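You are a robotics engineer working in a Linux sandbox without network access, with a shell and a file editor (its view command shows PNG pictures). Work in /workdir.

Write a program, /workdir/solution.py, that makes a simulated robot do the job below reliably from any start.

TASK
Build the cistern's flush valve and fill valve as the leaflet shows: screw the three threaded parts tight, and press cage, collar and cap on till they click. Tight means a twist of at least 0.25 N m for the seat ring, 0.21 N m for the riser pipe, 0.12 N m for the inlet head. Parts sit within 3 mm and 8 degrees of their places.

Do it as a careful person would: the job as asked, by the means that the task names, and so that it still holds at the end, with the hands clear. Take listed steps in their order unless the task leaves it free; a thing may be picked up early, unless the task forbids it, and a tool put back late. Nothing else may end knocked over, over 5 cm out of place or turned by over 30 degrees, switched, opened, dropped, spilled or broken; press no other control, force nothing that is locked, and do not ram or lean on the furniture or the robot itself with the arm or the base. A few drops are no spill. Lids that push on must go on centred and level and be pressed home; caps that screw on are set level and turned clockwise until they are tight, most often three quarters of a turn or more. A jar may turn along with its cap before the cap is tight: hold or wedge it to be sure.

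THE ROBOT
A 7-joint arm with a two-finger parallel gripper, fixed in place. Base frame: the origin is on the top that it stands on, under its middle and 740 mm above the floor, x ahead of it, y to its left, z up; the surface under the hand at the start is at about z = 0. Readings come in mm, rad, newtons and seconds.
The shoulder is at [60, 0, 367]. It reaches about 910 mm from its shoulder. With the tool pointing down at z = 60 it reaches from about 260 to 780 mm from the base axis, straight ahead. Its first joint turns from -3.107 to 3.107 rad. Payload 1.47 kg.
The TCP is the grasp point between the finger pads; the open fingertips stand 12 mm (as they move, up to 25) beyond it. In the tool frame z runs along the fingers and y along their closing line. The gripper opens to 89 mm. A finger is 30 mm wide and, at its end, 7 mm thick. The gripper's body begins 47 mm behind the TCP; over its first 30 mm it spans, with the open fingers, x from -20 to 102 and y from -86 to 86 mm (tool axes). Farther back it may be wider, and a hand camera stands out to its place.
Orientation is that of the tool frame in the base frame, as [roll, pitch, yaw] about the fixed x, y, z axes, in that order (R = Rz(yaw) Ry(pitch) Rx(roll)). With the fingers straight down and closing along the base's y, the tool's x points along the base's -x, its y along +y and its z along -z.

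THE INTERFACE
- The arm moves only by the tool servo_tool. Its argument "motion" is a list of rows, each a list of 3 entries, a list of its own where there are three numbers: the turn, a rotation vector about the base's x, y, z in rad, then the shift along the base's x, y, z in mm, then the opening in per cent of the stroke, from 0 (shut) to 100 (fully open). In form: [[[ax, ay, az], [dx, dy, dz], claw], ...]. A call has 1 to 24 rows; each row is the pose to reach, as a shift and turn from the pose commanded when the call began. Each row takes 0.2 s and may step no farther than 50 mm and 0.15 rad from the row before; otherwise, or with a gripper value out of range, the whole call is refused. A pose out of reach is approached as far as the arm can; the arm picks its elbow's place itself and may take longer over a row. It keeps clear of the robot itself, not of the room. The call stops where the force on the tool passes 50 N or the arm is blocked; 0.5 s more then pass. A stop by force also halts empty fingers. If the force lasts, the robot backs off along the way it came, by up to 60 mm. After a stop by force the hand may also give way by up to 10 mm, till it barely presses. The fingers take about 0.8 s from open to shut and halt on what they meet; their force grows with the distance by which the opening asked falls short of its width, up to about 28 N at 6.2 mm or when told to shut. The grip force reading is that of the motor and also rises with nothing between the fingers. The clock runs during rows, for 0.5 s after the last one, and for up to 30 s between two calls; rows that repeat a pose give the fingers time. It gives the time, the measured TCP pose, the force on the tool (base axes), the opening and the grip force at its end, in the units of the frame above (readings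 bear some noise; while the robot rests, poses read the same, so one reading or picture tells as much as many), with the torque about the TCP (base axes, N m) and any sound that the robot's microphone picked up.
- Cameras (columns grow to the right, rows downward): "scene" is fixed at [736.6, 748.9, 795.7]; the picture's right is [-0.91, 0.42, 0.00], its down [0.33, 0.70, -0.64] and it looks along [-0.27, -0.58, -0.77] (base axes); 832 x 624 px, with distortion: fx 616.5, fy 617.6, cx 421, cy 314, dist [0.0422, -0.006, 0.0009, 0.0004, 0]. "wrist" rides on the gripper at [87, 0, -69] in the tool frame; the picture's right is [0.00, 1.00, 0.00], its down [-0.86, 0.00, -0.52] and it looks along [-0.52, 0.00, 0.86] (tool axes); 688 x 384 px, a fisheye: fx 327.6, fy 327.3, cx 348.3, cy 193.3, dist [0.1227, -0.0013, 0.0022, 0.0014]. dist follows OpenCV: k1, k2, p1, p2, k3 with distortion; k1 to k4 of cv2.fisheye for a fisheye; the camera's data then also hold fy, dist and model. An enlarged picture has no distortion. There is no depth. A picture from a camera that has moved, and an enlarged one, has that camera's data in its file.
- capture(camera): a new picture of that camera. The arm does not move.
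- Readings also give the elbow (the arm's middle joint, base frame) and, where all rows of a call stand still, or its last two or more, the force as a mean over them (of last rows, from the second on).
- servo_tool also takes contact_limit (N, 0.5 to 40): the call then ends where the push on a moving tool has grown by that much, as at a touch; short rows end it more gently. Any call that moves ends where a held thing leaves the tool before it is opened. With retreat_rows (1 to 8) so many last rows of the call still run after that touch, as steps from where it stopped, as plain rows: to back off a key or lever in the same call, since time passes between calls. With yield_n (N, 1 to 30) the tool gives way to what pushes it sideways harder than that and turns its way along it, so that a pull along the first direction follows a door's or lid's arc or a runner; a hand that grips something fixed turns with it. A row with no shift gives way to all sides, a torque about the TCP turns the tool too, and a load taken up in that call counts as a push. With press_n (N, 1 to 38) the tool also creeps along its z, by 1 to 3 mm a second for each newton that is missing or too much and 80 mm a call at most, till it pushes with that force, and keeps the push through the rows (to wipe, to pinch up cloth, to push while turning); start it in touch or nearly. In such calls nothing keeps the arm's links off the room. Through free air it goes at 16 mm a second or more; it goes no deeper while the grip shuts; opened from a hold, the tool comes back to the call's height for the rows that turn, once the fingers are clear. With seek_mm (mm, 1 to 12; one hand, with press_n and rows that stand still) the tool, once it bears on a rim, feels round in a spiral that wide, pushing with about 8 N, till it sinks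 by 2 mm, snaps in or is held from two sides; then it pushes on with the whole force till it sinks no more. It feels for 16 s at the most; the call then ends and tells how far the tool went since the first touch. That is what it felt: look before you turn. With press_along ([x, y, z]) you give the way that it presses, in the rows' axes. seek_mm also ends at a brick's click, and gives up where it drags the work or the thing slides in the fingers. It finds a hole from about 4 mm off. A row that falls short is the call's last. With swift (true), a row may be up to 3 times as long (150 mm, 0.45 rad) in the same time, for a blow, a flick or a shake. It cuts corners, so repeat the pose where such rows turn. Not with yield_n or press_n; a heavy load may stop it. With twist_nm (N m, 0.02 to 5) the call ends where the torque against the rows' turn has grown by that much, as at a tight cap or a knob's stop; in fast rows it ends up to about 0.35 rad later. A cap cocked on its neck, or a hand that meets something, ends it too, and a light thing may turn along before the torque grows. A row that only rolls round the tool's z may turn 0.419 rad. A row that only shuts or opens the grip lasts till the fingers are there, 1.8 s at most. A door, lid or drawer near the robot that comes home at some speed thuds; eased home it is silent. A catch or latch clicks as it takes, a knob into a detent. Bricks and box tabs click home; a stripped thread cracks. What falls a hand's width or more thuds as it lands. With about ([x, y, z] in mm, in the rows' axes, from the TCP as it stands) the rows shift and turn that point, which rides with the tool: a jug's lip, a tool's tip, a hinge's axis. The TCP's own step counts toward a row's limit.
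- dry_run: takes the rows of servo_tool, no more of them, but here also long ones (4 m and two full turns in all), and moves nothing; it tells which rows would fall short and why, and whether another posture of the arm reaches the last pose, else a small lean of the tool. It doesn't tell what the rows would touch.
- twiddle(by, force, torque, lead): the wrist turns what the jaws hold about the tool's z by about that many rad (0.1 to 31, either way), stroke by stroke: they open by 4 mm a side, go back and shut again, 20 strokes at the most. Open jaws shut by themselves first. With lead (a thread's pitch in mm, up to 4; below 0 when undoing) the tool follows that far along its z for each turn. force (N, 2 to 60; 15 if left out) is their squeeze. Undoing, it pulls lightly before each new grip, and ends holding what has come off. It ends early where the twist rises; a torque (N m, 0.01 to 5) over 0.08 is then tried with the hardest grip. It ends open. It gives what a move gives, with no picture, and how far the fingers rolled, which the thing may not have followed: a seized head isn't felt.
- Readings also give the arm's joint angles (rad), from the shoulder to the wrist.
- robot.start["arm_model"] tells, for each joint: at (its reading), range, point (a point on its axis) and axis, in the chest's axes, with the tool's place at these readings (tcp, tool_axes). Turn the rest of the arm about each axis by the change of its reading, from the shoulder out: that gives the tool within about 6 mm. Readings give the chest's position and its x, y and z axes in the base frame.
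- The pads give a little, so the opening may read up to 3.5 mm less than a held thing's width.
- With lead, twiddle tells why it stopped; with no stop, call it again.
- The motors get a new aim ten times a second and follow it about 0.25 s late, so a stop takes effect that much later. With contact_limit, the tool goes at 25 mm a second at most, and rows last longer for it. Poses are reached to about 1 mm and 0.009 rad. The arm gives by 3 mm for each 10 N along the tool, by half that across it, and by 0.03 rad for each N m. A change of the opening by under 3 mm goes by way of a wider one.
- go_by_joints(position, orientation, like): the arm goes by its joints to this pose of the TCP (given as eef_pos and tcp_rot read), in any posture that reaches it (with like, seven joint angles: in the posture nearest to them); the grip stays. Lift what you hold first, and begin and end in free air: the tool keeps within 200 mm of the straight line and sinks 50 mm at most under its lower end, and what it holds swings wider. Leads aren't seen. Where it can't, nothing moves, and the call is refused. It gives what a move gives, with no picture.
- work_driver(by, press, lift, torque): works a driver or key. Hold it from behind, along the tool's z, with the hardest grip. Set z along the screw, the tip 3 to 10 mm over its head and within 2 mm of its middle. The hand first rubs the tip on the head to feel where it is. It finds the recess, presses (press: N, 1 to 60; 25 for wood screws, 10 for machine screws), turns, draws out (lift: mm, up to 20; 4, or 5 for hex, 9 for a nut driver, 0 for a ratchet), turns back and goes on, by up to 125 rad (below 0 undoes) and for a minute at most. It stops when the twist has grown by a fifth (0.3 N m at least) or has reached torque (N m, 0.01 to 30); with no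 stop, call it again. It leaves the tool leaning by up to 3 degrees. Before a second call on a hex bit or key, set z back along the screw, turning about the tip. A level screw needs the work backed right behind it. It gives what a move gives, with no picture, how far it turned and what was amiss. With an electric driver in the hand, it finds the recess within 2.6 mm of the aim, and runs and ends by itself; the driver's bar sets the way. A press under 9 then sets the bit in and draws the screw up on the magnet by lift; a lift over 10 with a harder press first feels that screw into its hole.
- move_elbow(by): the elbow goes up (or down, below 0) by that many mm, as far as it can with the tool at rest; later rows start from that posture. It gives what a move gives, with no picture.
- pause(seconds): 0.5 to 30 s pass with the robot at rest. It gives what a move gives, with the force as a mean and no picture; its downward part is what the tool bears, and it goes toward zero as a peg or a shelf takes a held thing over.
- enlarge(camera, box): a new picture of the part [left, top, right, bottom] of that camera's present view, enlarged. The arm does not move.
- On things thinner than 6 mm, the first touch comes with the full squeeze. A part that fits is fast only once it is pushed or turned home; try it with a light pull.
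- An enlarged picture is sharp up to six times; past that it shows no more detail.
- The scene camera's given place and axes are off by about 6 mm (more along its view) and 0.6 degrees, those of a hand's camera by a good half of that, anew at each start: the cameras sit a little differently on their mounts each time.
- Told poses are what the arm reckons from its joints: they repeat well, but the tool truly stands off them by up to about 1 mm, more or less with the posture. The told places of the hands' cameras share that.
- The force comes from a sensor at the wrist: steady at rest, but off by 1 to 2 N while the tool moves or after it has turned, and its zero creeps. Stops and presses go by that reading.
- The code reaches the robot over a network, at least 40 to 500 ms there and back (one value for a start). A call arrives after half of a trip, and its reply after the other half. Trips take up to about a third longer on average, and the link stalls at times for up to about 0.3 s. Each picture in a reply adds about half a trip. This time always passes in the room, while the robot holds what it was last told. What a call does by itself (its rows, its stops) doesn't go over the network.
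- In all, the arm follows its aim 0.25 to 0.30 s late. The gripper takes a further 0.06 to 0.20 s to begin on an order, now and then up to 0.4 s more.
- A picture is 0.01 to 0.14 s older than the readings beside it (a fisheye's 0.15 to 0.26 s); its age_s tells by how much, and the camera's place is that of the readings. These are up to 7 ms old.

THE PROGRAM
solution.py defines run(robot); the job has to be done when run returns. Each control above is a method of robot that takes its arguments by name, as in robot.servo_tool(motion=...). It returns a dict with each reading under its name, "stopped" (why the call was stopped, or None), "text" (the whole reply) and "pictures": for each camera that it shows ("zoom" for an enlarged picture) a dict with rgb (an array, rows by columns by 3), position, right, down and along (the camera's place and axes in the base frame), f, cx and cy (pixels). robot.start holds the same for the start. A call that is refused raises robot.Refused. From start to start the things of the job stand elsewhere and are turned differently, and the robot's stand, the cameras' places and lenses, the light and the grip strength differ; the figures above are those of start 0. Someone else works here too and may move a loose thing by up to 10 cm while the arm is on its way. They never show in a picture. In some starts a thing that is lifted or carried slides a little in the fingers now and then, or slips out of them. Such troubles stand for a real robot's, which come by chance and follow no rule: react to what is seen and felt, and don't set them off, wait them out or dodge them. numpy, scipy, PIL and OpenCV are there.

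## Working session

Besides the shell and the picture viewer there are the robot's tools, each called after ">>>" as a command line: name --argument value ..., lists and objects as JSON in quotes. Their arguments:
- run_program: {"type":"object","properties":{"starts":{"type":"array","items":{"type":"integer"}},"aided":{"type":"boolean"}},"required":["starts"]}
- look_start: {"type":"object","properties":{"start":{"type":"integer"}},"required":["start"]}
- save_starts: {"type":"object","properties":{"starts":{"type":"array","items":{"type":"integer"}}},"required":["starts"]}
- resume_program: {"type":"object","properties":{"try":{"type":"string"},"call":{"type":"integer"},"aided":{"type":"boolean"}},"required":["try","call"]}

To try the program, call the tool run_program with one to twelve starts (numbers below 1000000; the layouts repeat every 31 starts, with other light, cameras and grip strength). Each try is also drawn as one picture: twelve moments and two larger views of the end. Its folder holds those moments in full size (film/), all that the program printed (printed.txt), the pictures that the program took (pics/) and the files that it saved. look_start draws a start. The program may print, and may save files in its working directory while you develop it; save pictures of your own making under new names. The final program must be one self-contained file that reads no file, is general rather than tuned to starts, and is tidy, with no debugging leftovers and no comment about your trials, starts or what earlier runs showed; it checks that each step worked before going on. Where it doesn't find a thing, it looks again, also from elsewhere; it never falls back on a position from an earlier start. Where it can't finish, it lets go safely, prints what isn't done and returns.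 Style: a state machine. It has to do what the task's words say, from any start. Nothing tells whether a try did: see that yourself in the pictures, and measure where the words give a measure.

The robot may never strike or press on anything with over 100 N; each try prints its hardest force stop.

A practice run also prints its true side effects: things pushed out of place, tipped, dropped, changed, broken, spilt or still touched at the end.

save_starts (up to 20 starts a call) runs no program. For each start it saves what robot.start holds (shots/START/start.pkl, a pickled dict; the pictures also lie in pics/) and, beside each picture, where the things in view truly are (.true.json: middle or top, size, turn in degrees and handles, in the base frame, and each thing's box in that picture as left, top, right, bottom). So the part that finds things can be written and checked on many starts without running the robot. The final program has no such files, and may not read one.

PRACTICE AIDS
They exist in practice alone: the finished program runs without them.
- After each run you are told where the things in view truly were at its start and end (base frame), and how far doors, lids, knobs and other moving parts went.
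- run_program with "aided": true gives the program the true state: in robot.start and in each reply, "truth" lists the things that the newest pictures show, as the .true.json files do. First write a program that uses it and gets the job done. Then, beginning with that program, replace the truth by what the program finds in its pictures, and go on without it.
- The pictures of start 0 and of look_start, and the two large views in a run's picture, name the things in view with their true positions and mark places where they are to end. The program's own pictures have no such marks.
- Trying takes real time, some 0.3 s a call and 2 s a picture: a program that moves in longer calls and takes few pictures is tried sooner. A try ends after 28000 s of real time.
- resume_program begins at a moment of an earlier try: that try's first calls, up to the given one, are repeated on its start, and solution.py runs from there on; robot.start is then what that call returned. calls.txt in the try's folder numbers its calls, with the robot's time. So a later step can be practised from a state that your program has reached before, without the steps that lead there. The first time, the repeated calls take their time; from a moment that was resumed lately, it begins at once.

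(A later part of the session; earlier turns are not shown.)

>>> run_program --starts '[1,3,4,6,8,10,14,19]'

```text
start 1: the program crashed; ended at 453 s after 312 calls; force stops 0; side effects: none; picture: runs/025_start1/film.png
truly, at the start (base frame, mm): outlet gasket middle [523.0, 250.0, 4.0], turned 91.0 degrees; flush seal middle [485.0, 342.0, 4.0], turned -127.0 degrees; overflow tube middle [218.0, 110.0, 75.0], turned -104.0 degrees; flush float middle [584.0, 127.0, 13.0], turned -153.0 degrees; inlet washer middle [331.0, 129.0, 4.0], turned 57.0 degrees; fill float middle [483.0, -56.0, 22.0], turned 64.0 degrees; inlet filter middle [297.0, 82.0, 15.0], turned -111.0 degrees; diaphragm middle [292.0, -275.0, 8.0], turned 142.0 degrees; seat ring middle [293.0, 205.0, 14.0], turned -48.0 degrees; guide cage middle [771.0, 259.0, 47.0], turned 163.0 degrees; overflow collar middle [657.0, 234.0, 14.0], turned 86.0 degrees; riser pipe middle [279.0, -156.0, 81.0], turned -125.0 degrees; inlet head middle [145.0, -260.0, 19.0], turned -103.0 degrees; head cap middle [219.0, -100.0, 11.0], turned 152.0 degrees
truly, at the end (base frame, mm): outlet gasket middle [523.0, 250.0, 4.0], turned 91.0 degrees; flush seal middle [485.0, 342.0, 4.0], turned -127.0 degrees; overflow tube middle [218.0, 110.0, 75.0], turned -104.0 degrees; flush float middle [584.0, 127.0, 13.0], turned -153.0 degrees; inlet washer middle [445.0, -46.0, 4.0], turned 122.0 degrees; fill float middle [555.0, -60.0, 22.0], turned 25.0 degrees; inlet filter middle [297.0, 82.0, 15.0], turned -111.0 degrees; diaphragm middle [261.0, -301.0, 8.0], turned 159.0 degrees; seat ring middle [293.0, 205.0, 14.0], turned -48.0 degrees; guide cage middle [771.0, 259.0,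 47.0], turned 163.0 degrees; overflow collar middle [657.0, 234.0, 14.0], turned 86.0 degrees; riser pipe middle [279.0, -155.0, 81.0], turned -126.0 degrees; inlet head middle [341.0, -413.0, 19.0], turned 75.0 degrees; head cap middle [219.0, -100.0, 11.0], turned 152.0 degrees; peg block middle [279.0, -156.0, 20.0], turned -125.0 degrees; leaflet middle [617.0, -182.0, 133.0], turned -135.0 degrees
79 Setback: TEST DROP of the inlet head at [ 339. -101.  220.].
123 Setback: the inlet head is not where it was.
165 Setback: a free move ended early (stopped in row 17: the arm was blocked (hand on something outside); the commanded pose is now the measured one).
172 Setback: a free move ended early (stopped in row 2: the arm was blocked (hand on something outside); the commanded pose is now the measured one).
180 Setback: a free move ended early (stopped in row 2: the arm was blocked (hand on something outside); the commanded pose is now the measured one).
187 Setback: a free move ended early (stopped in row 2: the arm was blocked (hand on something outside); the commanded pose is now the measured one).
194 Setback: a free move ended early (stopped in row 2: the arm was blocked (hand on something outside); the commanded pose is now the measured one).
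DROP inlet head: FAILED after 120 s, picks 2
224 Setback: TEST DROP of the inlet washer at [369.  42. 118.].
244 Setback: the inlet washer is not on its valve.
267 Setback: the inlet washer is not on its valve.
291 Setback: the inlet washer is not on its valve.
314 Setback: the inlet washer is not on its valve.
337 Setback: the inlet washer is not on its valve.
360 Setback: the inlet washer is not on its valve.
DROP inlet washer: FAILED after 136 s, picks 0
383 Setback: TEST DROP of the diaphragm at [ 347. -193.  246.].
DROP diaphragm: recovered after 43 s, picks 1
446 Setback: TEST DROP of the fill float at [368.  43. 189.].
Traceback (most recent call last):
  File "solution.py", line 2114, in run
    job.run(state)
    ~~~~~~~^^^^^^^
  File "solution.py", line 1581, in run
    state = getattr(self, state.name.lower())()
  File "solution.py", line 1984, in check
    seen = self.look_at_newest()
  File "solution.py", line 1968, in look_at_newest
    seen = self.lookout.measure_mounted(bench.mounted[step.part])
  File "solution.py", line 1522, in measure_mounted
    for z in np.arange(step.rest, mounted[step.guide].top[2] + 6, 3) for axis in axes]
                                  ~~~~~~~^^^^^^^^^^^^
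KeyError: <<run_path>.Shape object at 0x7f8e3da36ea0>

start 3: the program crashed; ended at 109 s after 70 calls; force stops 0; side effects: none; picture: runs/025_start3/film.png
truly, at the start (base frame, mm): outlet gasket middle [303.0, 244.0, 4.0], turned 60.0 degrees; flush seal middle [488.0, 296.0, 4.0], turned 72.0 degrees; overflow tube middle [496.0, 64.0, 75.0], turned 147.0 degrees; flush float middle [612.0, 194.0, 13.0], turned -125.0 degrees; inlet washer middle [328.0, -231.0, 4.0], turned 98.0 degrees; fill float middle [339.0, -82.0, 22.0], turned 172.0 degrees; inlet filter middle [298.0, -204.0, 15.0], turned -123.0 degrees; diaphragm middle [236.0, -217.0, 8.0], turned 34.0 degrees; seat ring middle [691.0, 337.0, 14.0], turned 48.0 degrees; guide cage middle [330.0, 423.0, 47.0], turned 34.0 degrees; overflow collar middle [521.0, 153.0, 14.0], turned -22.0 degrees; riser pipe middle [211.0, -147.0, 81.0], turned -135.0 degrees; inlet head middle [196.0, 216.0, 19.0], turned -101.0 degrees; head cap middle [223.0, 147.0, 11.0], turned -25.0 degrees
truly, at the end (base frame, mm): outlet gasket middle [303.0, 244.0, 4.0], turned 60.0 degrees; flush seal middle [468.0, 269.0, 4.0], turned 64.0 degrees; overflow tube middle [496.0, 64.0, 75.0], turned 147.0 degrees; flush float middle [612.0, 194.0, 13.0], turned -125.0 degrees; inlet washer middle [328.0, -231.0, 4.0], turned 98.0 degrees; fill float middle [339.0, -82.0, 22.0], turned 172.0 degrees; inlet filter middle [298.0, -204.0, 15.0], turned -123.0 degrees; diaphragm middle [236.0, -217.0, 8.0], turned 34.0 degrees; seat ring middle [691.0, 337.0, 14.0], turned 48.0 degrees; guide cage middle [330.0, 423.0, 47.0], turned 34.0 degrees; overflow collar middle [521.0, 153.0, 14.0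], turned -22.0 degrees; riser pipe middle [211.0, -147.0, 81.0], turned -135.0 degrees; inlet head middle [196.0, 216.0, 19.0], turned -101.0 degrees; head cap middle [223.0, 147.0, 11.0], turned -25.0 degrees; leaflet middle [646.0, -76.0, 133.0], turned -134.0 degrees; peg block middle [211.0, -147.0, 20.0], turned -135.0 degrees
100 Setback: TEST DROP of the flush seal at [425. 173. 190.].
Traceback (most recent call last):
  File "solution.py", line 2114, in run
    job.run(state)
    ~~~~~~~^^^^^^^
  File "solution.py", line 1581, in run
    state = getattr(self, state.name.lower())()
  File "solution.py", line 1984, in check
    seen = self.look_at_newest()
  File "solution.py", line 1968, in look_at_newest
    seen = self.lookout.measure_mounted(bench.mounted[step.part])
  File "solution.py", line 1522, in measure_mounted
    for z in np.arange(step.rest, mounted[step.guide].top[2] + 6, 3) for axis in axes]
                                  ~~~~~~~^^^^^^^^^^^^
KeyError: <<run_path>.Shape object at 0x7f641de856d0>

start 4: the program ran to its end; ended at 1056 s after 655 calls; force stops 0; side effects: none; picture: runs/025_start4/film.png
truly, at the start (base frame, mm): outlet gasket middle [548.0, 37.0, 4.0], turned 2.0 degrees; flush seal middle [570.0, 366.0, 4.0], turned 79.0 degrees; overflow tube middle [332.0, -211.0, 75.0], turned -158.0 degrees; flush float middle [265.0, 200.0, 13.0], turned -132.0 degrees; inlet washer middle [432.0, -54.0, 4.0], turned -81.0 degrees; fill float middle [219.0, -50.0, 22.0], turned -32.0 degrees; inlet filter middle [223.0, 34.0, 15.0], turned -180.0 degrees; diaphragm middle [102.0, -166.0, 8.0], turned -96.0 degrees; seat ring middle [484.0, 424.0, 14.0], turned 30.0 degrees; guide cage middle [758.0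, 391.0, 47.0], turned 13.0 degrees; overflow collar middle [684.0, 450.0, 14.0], turned 22.0 degrees; riser pipe middle [262.0, -145.0, 81.0], turned -129.0 degrees; inlet head middle [348.0, -312.0, 19.0], turned 112.0 degrees; head cap middle [97.0, -308.0, 11.0], turned -15.0 degrees; leaflet middle [601.0, -166.0, 133.0], turned -137.0 degrees; peg block middle [262.0, -145.0, 20.0], turned -129.0 degrees
truly, at the end (base frame, mm): outlet gasket middle [548.0, 37.0, 4.0], turned 2.0 degrees; flush seal middle [570.0, 366.0, 4.0], turned 79.0 degrees; overflow tube middle [406.0, -159.0, 16.0], turned 92.0 degrees; flush float middle [265.0, 200.0, 13.0], turned -132.0 degrees; inlet washer middle [432.0, -54.0, 4.0], turned -81.0 degrees; fill float middle [291.0, -189.0, 29.0], turned -132.0 degrees; inlet filter middle [223.0, 34.0, 15.0], turned -180.0 degrees; diaphragm middle [102.0, -166.0, 8.0], turned -96.0 degrees; seat ring middle [484.0, 424.0, 14.0], turned 30.0 degrees; guide cage middle [758.0, 391.0, 47.0], turned 13.0 degrees; overflow collar middle [684.0, 450.0, 14.0], turned 22.0 degrees; riser pipe middle [112.0, -32.0, 14.0], turned 168.0 degrees; inlet head middle [348.0, -312.0, 19.0], turned 112.0 degrees; head cap middle [100.0, -301.0, 11.0], turned -17.0 degrees; peg block middle [261.0, -144.0, 20.0], turned -129.0 degrees; leaflet middle [601.0, -166.0, 133.0], turned -137.0 degrees
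144 Setback: TEST DROP of the fill float at [ 333. -170.  230.].
315 Setback: the fill float was not found.
495 Setback: the fill float was not found.
677 Setback: the fill float was not found.
859 The fill float is nowhere to be seen.
DROP fill float: FAILED after 715 s, picks 0
885 Setback: TEST DROP of the head cap at [  97. -307.  190.].
DROP head cap: recovered after 33 s, picks 1
935 Setback: TEST DROP of the riser pipe at [367.  43. 299.].
953 Setback: the riser pipe is not on its valve.
974 Setback: the riser pipe is not on its valve.
994 Setback: the riser pipe is not on its valve.
1015 Setback: the riser pipe is not on its valve.
1035 Setback: the riser pipe is not on its valve.
1056 Setback: the riser pipe is not on its valve.
DROP riser pipe: FAILED after 121 s, picks 0
1056 Not done: the flush seal.
1056 Not done: the guide cage.
1056 Not done: the inlet head.
1056 Not done: the diaphragm.
1056 Not done: the outlet gasket.
1056 Not done: the inlet washer.

start 6: the program crashed; ended at 513 s after 351 calls; force stops 0; side effects: none; picture: runs/025_start6/film.png
truly, at the start (base frame, mm): outlet gasket middle [457.0, 214.0, 4.0], turned -33.0 degrees; flush seal middle [238.0, 319.0, 4.0], turned 141.0 degrees; overflow tube middle [182.0, -201.0, 75.0], turned -171.0 degrees; flush float middle [349.0, 319.0, 13.0], turned -49.0 degrees; inlet washer middle [106.0, -234.0, 4.0], turned 61.0 degrees; fill float middle [253.0, -325.0, 22.0], turned 86.0 degrees; inlet filter middle [227.0, -261.0, 15.0], turned -68.0 degrees; diaphragm middle [420.0, -528.0, 8.0], turned -1.0 degrees; seat ring middle [504.0, 321.0, 14.0], turned 157.0 degrees; guide cage middle [268.0, 118.0, 47.0], turned -94.0 degrees; overflow collar middle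 [180.0, 77.0, 14.0], turned 180.0 degrees; riser pipe middle [328.0, -343.0, 81.0], turned -95.0 degrees; inlet head middle [498.0, -457.0, 19.0], turned 106.0 degrees; head cap middle [416.0, -177.0, 11.0], turned 6.0 degrees; leaflet middle [581.0, -88.0, 133.0], turned -98.0 degrees
truly, at the end (base frame, mm): outlet gasket middle [430.0, -78.0, 4.0], turned -161.0 degrees; flush seal middle [238.0, 319.0, 4.0], turned 141.0 degrees; overflow tube middle [197.0, -113.0, 16.0], turned 13.0 degrees; flush float middle [432.0, 111.0, 13.0], turned -88.0 degrees; inlet washer middle [106.0, -234.0, 4.0], turned 61.0 degrees; fill float middle [301.0, 260.0, 22.0], turned 148.0 degrees; diaphragm middle [420.0, -528.0, 8.0], turned -1.0 degrees; seat ring middle [504.0, 321.0, 14.0], turned 157.0 degrees; guide cage middle [268.0, 118.0, 47.0], turned -94.0 degrees; overflow collar middle [380.0, 220.0, 14.0], turned -134.0 degrees; riser pipe middle [328.0, -343.0, 81.0], turned -95.0 degrees; head cap middle [416.0, -177.0, 11.0], turned 6.0 degrees; leaflet middle [581.0, -88.0, 133.0], turned -98.0 degrees; peg block middle [328.0, -343.0, 20.0], turned -95.0 degrees
120 Setback: TEST DROP of the outlet gasket at [282. -45. 118.].
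139 Setback: the outlet gasket is not on its valve.
160 Setback: the outlet gasket is not on its valve.
184 Setback: the outlet gasket is not on its valve.
206 Setback: the outlet gasket is not on its valve.
228 Setback: the outlet gasket is not on its valve.
250 Setback: the outlet gasket is not on its valve.
DROP outlet gasket: FAILED after 129 s, picks 0
265 Setback: TEST DROP of the overflow tube at [ 195. -192.  224.].
358 Setback: the inlet washer is not where it was.
458 Setback: the hand cannot get at the overflow tube.
465 Setback: the hand cannot get at the overflow tube.
473 Setback: the hand cannot get at the overflow tube.
481 Setback: the hand cannot get at the overflow tube.
488 Setback: the hand cannot get at the overflow tube.
DROP overflow tube: FAILED after 223 s, picks 13
507 Setback: TEST DROP of the flush float at [291. -36. 194.].
Traceback (most recent call last):
  File "solution.py", line 2114, in run
    job.run(state)
    ~~~~~~~^^^^^^^
  File "solution.py", line 1581, in run
    state = getattr(self, state.name.lower())()
  File "solution.py", line 1984, in check
    seen = self.look_at_newest()
  File "solution.py", line 1968, in look_at_newest
    seen = self.lookout.measure_mounted(bench.mounted[step.part])
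  File "solution.py", line 1522, in measure_mounted
    for z in np.arange(step.rest, mounted[step.guide].top[2] + 6, 3) for axis in axes]
                                  ~~~~~~~^^^^^^^^^^^^
KeyError: <<run_path>.Shape object at 0x7f7eab61e8b0>

start 8: the program crashed; ended at 277 s after 216 calls; force stops 0; side effects: none; picture: runs/025_start8/film.png
truly, at the start (base frame, mm): outlet gasket middle [566.0, 511.0, 4.0], turned 13.0 degrees; flush seal middle [687.0, 174.0, 4.0], turned -26.0 degrees; overflow tube middle [503.0, 37.0, 75.0], turned -104.0 degrees; flush float middle [675.0, 461.0, 13.0], turned 78.0 degrees; inlet washer middle [476.0, 287.0, 4.0], turned 13.0 degrees; fill float middle [308.0, 184.0, 22.0], turned -31.0 degrees; inlet filter middle [356.0, 101.0, 15.0], turned -172.0 degrees; diaphragm middle [274.0, -160.0, 8.0], turned -89.0 degrees; seat ring middle [679.0, 308.0, 14.0], turned 60.0 degrees; guide cage middle [608.0, 379.0, 47.0], turned 127.0 degrees; overflow collar middle [625.0, 66.0, 14.0], turned 144.0 degrees; riser pipe middle [224.0, -27.0, 81.0], turned -104.0 degrees; inlet head middle [351.0, -96.0, 19.0], turned 128.0 degrees; head cap middle [389.0, -8.0, 11.0], turned 163.0 degrees; leaflet middle [654.0, -136.0, 133.0], turned -130.0 degrees; peg block middle [224.0, -27.0, 20.0], turned -104.0 degrees
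truly, at the end (base frame, mm): outlet gasket middle [566.0, 511.0, 4.0], turned 13.0 degrees; flush seal middle [378.0, 260.0, 4.0], turned 0.0 degrees; overflow tube middle [503.0, 37.0, 75.0], turned -104.0 degrees; flush float middle [675.0, 461.0, 13.0], turned 78.0 degrees; inlet washer middle [458.0, 341.0, 4.0], turned 96.0 degrees; fill float middle [308.0, 184.0, 22.0], turned -31.0 degrees; inlet filter middle [356.0, 101.0, 15.0], turned -172.0 degrees; diaphragm middle [375.0, 54.0, 9.0], turned 118.0 degrees; seat ring middle [679.0, 308.0, 14.0], turned 60.0 degrees; guide cage middle [608.0, 379.0, 47.0], turned 127.0 degrees; overflow collar middle [625.0, 66.0, 14.0], turned 144.0 degrees; riser pipe middle [224.0, -27.0, 81.0], turned -104.0 degrees; inlet head middle [359.0, -98.0, 19.0], turned 133.0 degrees; head cap middle [389.0, -8.0, 11.0], turned 163.0 degrees; peg block middle [224.0, -27.0, 20.0], turned -104.0 degrees; leaflet middle [654.0, -136.0, 133.0], turned -130.0 degrees
88 Setback: TEST DROP of the inlet washer at [469. 208. 201.].
DROP inlet washer: recovered after 38 s, picks 1
141 Setback: TEST DROP of the flush seal at [689. 174. 188.].
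DROP flush seal: recovered after 43 s, picks 1
204 Setback: TEST DROP of the inlet head at [352. -98. 219.].
DROP inlet head: recovered after 47 s, picks 1
270 Setback: TEST DROP of the diaphragm at [438.  92. 247.].
Traceback (most recent call last):
  File "solution.py", line 2114, in run
    job.run(state)
    ~~~~~~~^^^^^^^
  File "solution.py", line 1581, in run
    state = getattr(self, state.name.lower())()
  File "solution.py", line 1984, in check
    seen = self.look_at_newest()
  File "solution.py", line 1968, in look_at_newest
    seen = self.lookout.measure_mounted(bench.mounted[step.part])
  File "solution.py", line 1522, in measure_mounted
    for z in np.arange(step.rest, mounted[step.guide].top[2] + 6, 3) for axis in axes]
                                  ~~~~~~~^^^^^^^^^^^^
KeyError: <<run_path>.Shape object at 0x7f69a8f9e650>

start 10: the program crashed; ended at 307 s after 208 calls; force stops 0; side effects: cv float on the floor; picture: runs/025_start10/film.png
truly, at the start (base frame, mm): outlet gasket middle [790.0, 297.0, 4.0], turned -60.0 degrees; flush seal middle [642.0, 210.0, 4.0], turned 120.0 degrees; overflow tube middle [147.0, -177.0, 75.0], turned -9.0 degrees; flush float middle [522.0, 370.0, 13.0], turned 146.0 degrees; inlet washer middle [566.0, 14.0, 4.0], turned -53.0 degrees; fill float middle [316.0, 173.0, 22.0], turned 46.0 degrees; inlet filter middle [474.0, -173.0, 15.0], turned 67.0 degrees; diaphragm middle [309.0, -364.0, 8.0], turned -159.0 degrees; seat ring middle [720.0, 96.0, 14.0], turned 129.0 degrees; guide cage middle [444.0, 230.0, 47.0], turned 153.0 degrees; overflow collar middle [760.0, 425.0, 14.0], turned 171.0 degrees; riser pipe middle [258.0, -148.0, 81.0], turned -149.0 degrees;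 inlet head middle [334.0, 75.0, 19.0], turned -56.0 degrees; head cap middle [372.0, -67.0, 11.0], turned -15.0 degrees; peg block middle [258.0, -148.0, 20.0], turned -149.0 degrees; leaflet middle [749.0, -126.0, 133.0], turned -138.0 degrees
truly, at the end (base frame, mm): outlet gasket middle [790.0, 297.0, 4.0], turned -60.0 degrees; flush seal middle [642.0, 210.0, 4.0], turned 120.0 degrees; overflow tube middle [147.0, -177.0, 75.0], turned -9.0 degrees; inlet washer middle [566.0, 14.0, 4.0], turned -53.0 degrees; fill float middle [316.0, 173.0, 22.0], turned 46.0 degrees; inlet filter middle [476.0, -195.0, 15.0], turned 77.0 degrees; diaphragm middle [309.0, -364.0, 8.0], turned -159.0 degrees; seat ring middle [720.0, 96.0, 14.0], turned 129.0 degrees; guide cage middle [444.0, 230.0, 47.0], turned 153.0 degrees; overflow collar middle [760.0, 425.0, 14.0], turned 171.0 degrees; riser pipe middle [449.0, -177.0, 14.0], turned 84.0 degrees; inlet head middle [361.0, -201.0, 19.0], turned -95.0 degrees; head cap middle [363.0, -72.0, 11.0], turned -17.0 degrees; leaflet middle [749.0, -126.0, 133.0], turned -138.0 degrees; peg block middle [258.0, -148.0, 20.0], turned -149.0 degrees
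77 Setback: TEST DROP of the riser pipe at [432.  23. 198.].
97 Setback: the riser pipe is not on its valve.
119 Setback: the riser pipe is not on its valve.
140 Setback: the riser pipe is not on its valve.
162 Setback: the riser pipe is not on its valve.
183 Setback: the riser pipe is not on its valve.
205 Setback: the riser pipe is not on its valve.
DROP riser pipe: FAILED after 128 s, picks 0
227 Setback: TEST DROP of the inlet head at [333.  74. 200.].
DROP inlet head: recovered after 50 s, picks 1
300 Setback: TEST DROP of the flush float at [520. 123. 198.].
Traceback (most recent call last):
  File "solution.py", line 2114, in run
    job.run(state)
    ~~~~~~~^^^^^^^
  File "solution.py", line 1581, in run
    state = getattr(self, state.name.lower())()
  File "solution.py", line 1984, in check
    seen = self.look_at_newest()
  File "solution.py", line 1968, in look_at_newest
    seen = self.lookout.measure_mounted(bench.mounted[step.part])
  File "solution.py", line 1522, in measure_mounted
    for z in np.arange(step.rest, mounted[step.guide].top[2] + 6, 3) for axis in axes]
                                  ~~~~~~~^^^^^^^^^^^^
KeyError: <<run_path>.Shape object at 0x7f17b9e3a8b0>

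start 14: the program crashed; ended at 395 s after 275 calls; force stops 0; side effects: none; picture: runs/025_start14/film.png
truly, at the start (base frame, mm): outlet gasket middle [355.0, 157.0, 4.0], turned -164.0 degrees; flush seal middle [545.0, 20.0, 4.0], turned -148.0 degrees; overflow tube middle [399.0, -236.0, 75.0], turned -160.0 degrees; flush float middle [497.0, 283.0, 13.0], turned -122.0 degrees; inlet washer middle [295.0, 47.0, 4.0], turned -59.0 degrees; fill float middle [230.0, 118.0, 22.0], turned -140.0 degrees; inlet filter middle [262.0, -29.0, 15.0], turned -124.0 degrees; diaphragm middle [244.0, -135.0, 8.0], turned -47.0 degrees; seat ring middle [816.0, 146.0, 14.0], turned 93.0 degrees; guide cage middle [736.0, 304.0, 47.0], turned -151.0 degrees; overflow collar middle [386.0, 322.0, 14.0], turned 72.0 degrees; riser pipe middle [270.0, -254.0, 81.0], turned -131.0 degrees; inlet head middle [410.0, -333.0, 19.0], turned 172.0 degrees; head cap middle [96.0, -168.0, 11.0], turned 17.0 degrees; peg block middle [270.0, -254.0, 20.0], turned -131.0 degrees; leaflet middle [679.0, -122.0, 133.0], turned -149.0 degrees
truly, at the end (base frame, mm): outlet gasket middle [448.0, 56.0, 47.0], turned -176.0 degrees; flush seal middle [544.0, 4.0, 4.0], turned 140.0 degrees; overflow tube middle [399.0, -236.0, 75.0], turned -160.0 degrees; flush float middle [500.0, 242.0, 13.0], turned -118.0 degrees; inlet washer middle [295.0, 47.0, 4.0], turned -59.0 degrees; fill float middle [230.0, 118.0, 22.0], turned -140.0 degrees; inlet filter middle [262.0, -29.0, 15.0], turned -124.0 degrees; diaphragm middle [244.0, -135.0, 8.0], turned -47.0 degrees; seat ring middle [816.0, 146.0, 14.0], turned 93.0 degrees; guide cage middle [736.0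, 304.0, 47.0], turned -151.0 degrees; overflow collar middle [386.0, 322.0, 14.0], turned 72.0 degrees; riser pipe middle [270.0, -254.0, 81.0], turned -131.0 degrees; inlet head middle [601.0, 100.0, 19.0], turned -124.0 degrees; head cap middle [96.0, -168.0, 11.0], turned 17.0 degrees; leaflet middle [679.0, -122.0, 133.0], turned -149.0 degrees; peg block middle [270.0, -254.0, 20.0], turned -131.0 degrees
103 Setback: TEST DROP of the inlet head at [ 424. -198.  260.].
DROP inlet head: recovered after 91 s, picks 2
208 Setback: TEST DROP of the flush float at [483. 139. 194.].
DROP flush float: recovered after 32 s, picks 1
255 Setback: TEST DROP of the outlet gasket at [448.  53.  98.].
272 Setback: the outlet gasket is not on its valve.
292 Setback: the outlet gasket is not on its valve.
313 Setback: the outlet gasket is not on its valve.
332 Setback: the outlet gasket is not on its valve.
352 Setback: the outlet gasket is not on its valve.
371 Setback: the outlet gasket is not on its valve.
DROP outlet gasket: FAILED after 116 s, picks 0
389 Setback: TEST DROP of the flush seal at [455.  50. 108.].
Traceback (most recent call last):
  File "solution.py", line 2114, in run
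    job.run(state)
    ~~~~~~~^^^^^^^
  File "solution.py", line 1581, in run
    state = getattr(self, state.name.lower())()
  File "solution.py", line 1984, in check
    seen = self.look_at_newest()
  File "solution.py", line 1968, in look_at_newest
    seen = self.lookout.measure_mounted(bench.mounted[step.part])
  File "solution.py", line 1522, in measure_mounted
    for z in np.arange(step.rest, mounted[step.guide].top[2] + 6, 3) for axis in axes]
                                  ~~~~~~~^^^^^^^^^^^^
KeyError: <<run_path>.Shape object at 0x7fa40a5716d0>

start 19: the program ran to its end; ended at 1018 s after 825 calls; force stops 0; side effects: none; picture: runs/025_start19/film.png
truly, at the start (base frame, mm): outlet gasket middle [483.0, 364.0, 4.0], turned -62.0 degrees; flush seal middle [562.0, 463.0, 4.0], turned 128.0 degrees; overflow tube middle [509.0, -76.0, 75.0], turned 27.0 degrees; flush float middle [657.0, 169.0, 13.0], turned -51.0 degrees; inlet washer middle [312.0, 119.0, 4.0], turned 4.0 degrees; fill float middle [574.0, -15.0, 22.0], turned 164.0 degrees; inlet filter middle [298.0, -118.0, 15.0], turned -55.0 degrees; diaphragm middle [199.0, 56.0, 8.0], turned 146.0 degrees; seat ring middle [432.0, 254.0, 14.0], turned 106.0 degrees; guide cage middle [754.0, 313.0, 47.0], turned 54.0 degrees; overflow collar middle [644.0, 48.0, 14.0], turned 139.0 degrees; riser pipe middle [388.0, -197.0, 81.0], turned -133.0 degrees; inlet head middle [286.0, -56.0, 19.0], turned 0.0 degrees; head cap middle [159.0, -249.0, 11.0], turned -37.0 degrees; peg block middle [388.0, -197.0, 20.0], turned -133.0 degrees; leaflet middle [750.0, -74.0, 133.0], turned -138.0 degrees
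truly, at the end (base frame, mm): outlet gasket middle [483.0, 364.0, 4.0], turned -62.0 degrees; flush seal middle [562.0, 463.0, 4.0], turned 128.0 degrees; overflow tube middle [509.0, -76.0, 75.0], turned 27.0 degrees; flush float middle [658.0, 170.0, 13.0], turned -51.0 degrees; inlet washer middle [312.0, 119.0, 4.0], turned 4.0 degrees; fill float middle [581.0, 279.0, 22.0], turned -20.0 degrees; inlet filter middle [298.0, -118.0, 15.0], turned -55.0 degrees; seat ring middle [432.0, 254.0, 14.0], turned 106.0 degrees; guide cage middle [754.0, 313.0, 47.0], turned 54.0 degrees; overflow collar middle [644.0, 48.0, 14.0], turned 139.0 degrees; riser pipe middle [388.0, -197.0, 81.0], turned -133.0 degrees; inlet head middle [340.0, 200.0, 19.0], turned -150.0 degrees; head cap middle [340.0, -80.0, 11.0], turned 40.0 degrees; peg block middle [388.0, -197.0, 20.0], turned -133.0 degrees; leaflet middle [750.0, -74.0, 133.0], turned -138.0 degrees
66 Setback: TEST DROP of the inlet head at [286. -56. 220.].
DROP inlet head: recovered after 138 s, picks 3
223 Setback: TEST DROP of the fill float at [573. -15. 193.].
DROP fill float: recovered after 77 s, picks 2
341 Setback: TEST DROP of the diaphragm at [ 255. -215.  246.].
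361 Setback: the diaphragm is not where it was.
938 Setback: no headway is being made.
942 Setback: no headway is being made.
946 Setback: no headway is being made.
950 Setback: no headway is being made.
953 Setback: no headway is being made.
DROP diaphragm: FAILED after 628 s, picks 20
982 Setback: TEST DROP of the head cap at [ 174. -248.  243.].
DROP head cap: recovered after 36 s, picks 1
1018 Not done: the flush seal.
1018 Not done: the seat ring.
1018 Not done: the flush float.
1018 Not done: the overflow tube.
1018 Not done: the inlet washer.
```

```bash
cd /workdir; ls; ls src dev; wc -l src/*
```

```text
build.sh
dev
pics
runs
shots
solution.py
src
start0
v
dev:
core0.py
devnote.py
e1.py
e2.py
e3.py
e4.py
e5.py
e6.py
e7.py
e8.py
e9.py
ed.py
fix30.npy
h1.py
hdrop.py
lib.py
m1.py
m2.py
m3.py
m4.py
m5.py
m6.py
maps.pkl
meas.py
mkresume.py
mont.py
resume.py
smoke.py
src_old1
stats.py
t1.py
t2.py
t3.py
t4.py
t5.py
t6.py
t_scan.py

src:
00_head.py
10_parts.py
20_vision.py
25_panels.py
30_arm.py
40_room.py
50_eyes.py
60_steps.py
65_grips.py
70_bench.py
75_lookout.py
80_job.py
   63 src/00_head.py
  187 src/10_parts.py
  268 src/20_vision.py
   26 src/25_panels.py
  223 src/30_arm.py
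   92 src/40_room.py
   65 src/50_eyes.py
   41 src/60_steps.py
  159 src/65_grips.py
  113 src/70_bench.py
  291 src/75_lookout.py
  501 src/80_job.py
 2029 total
```

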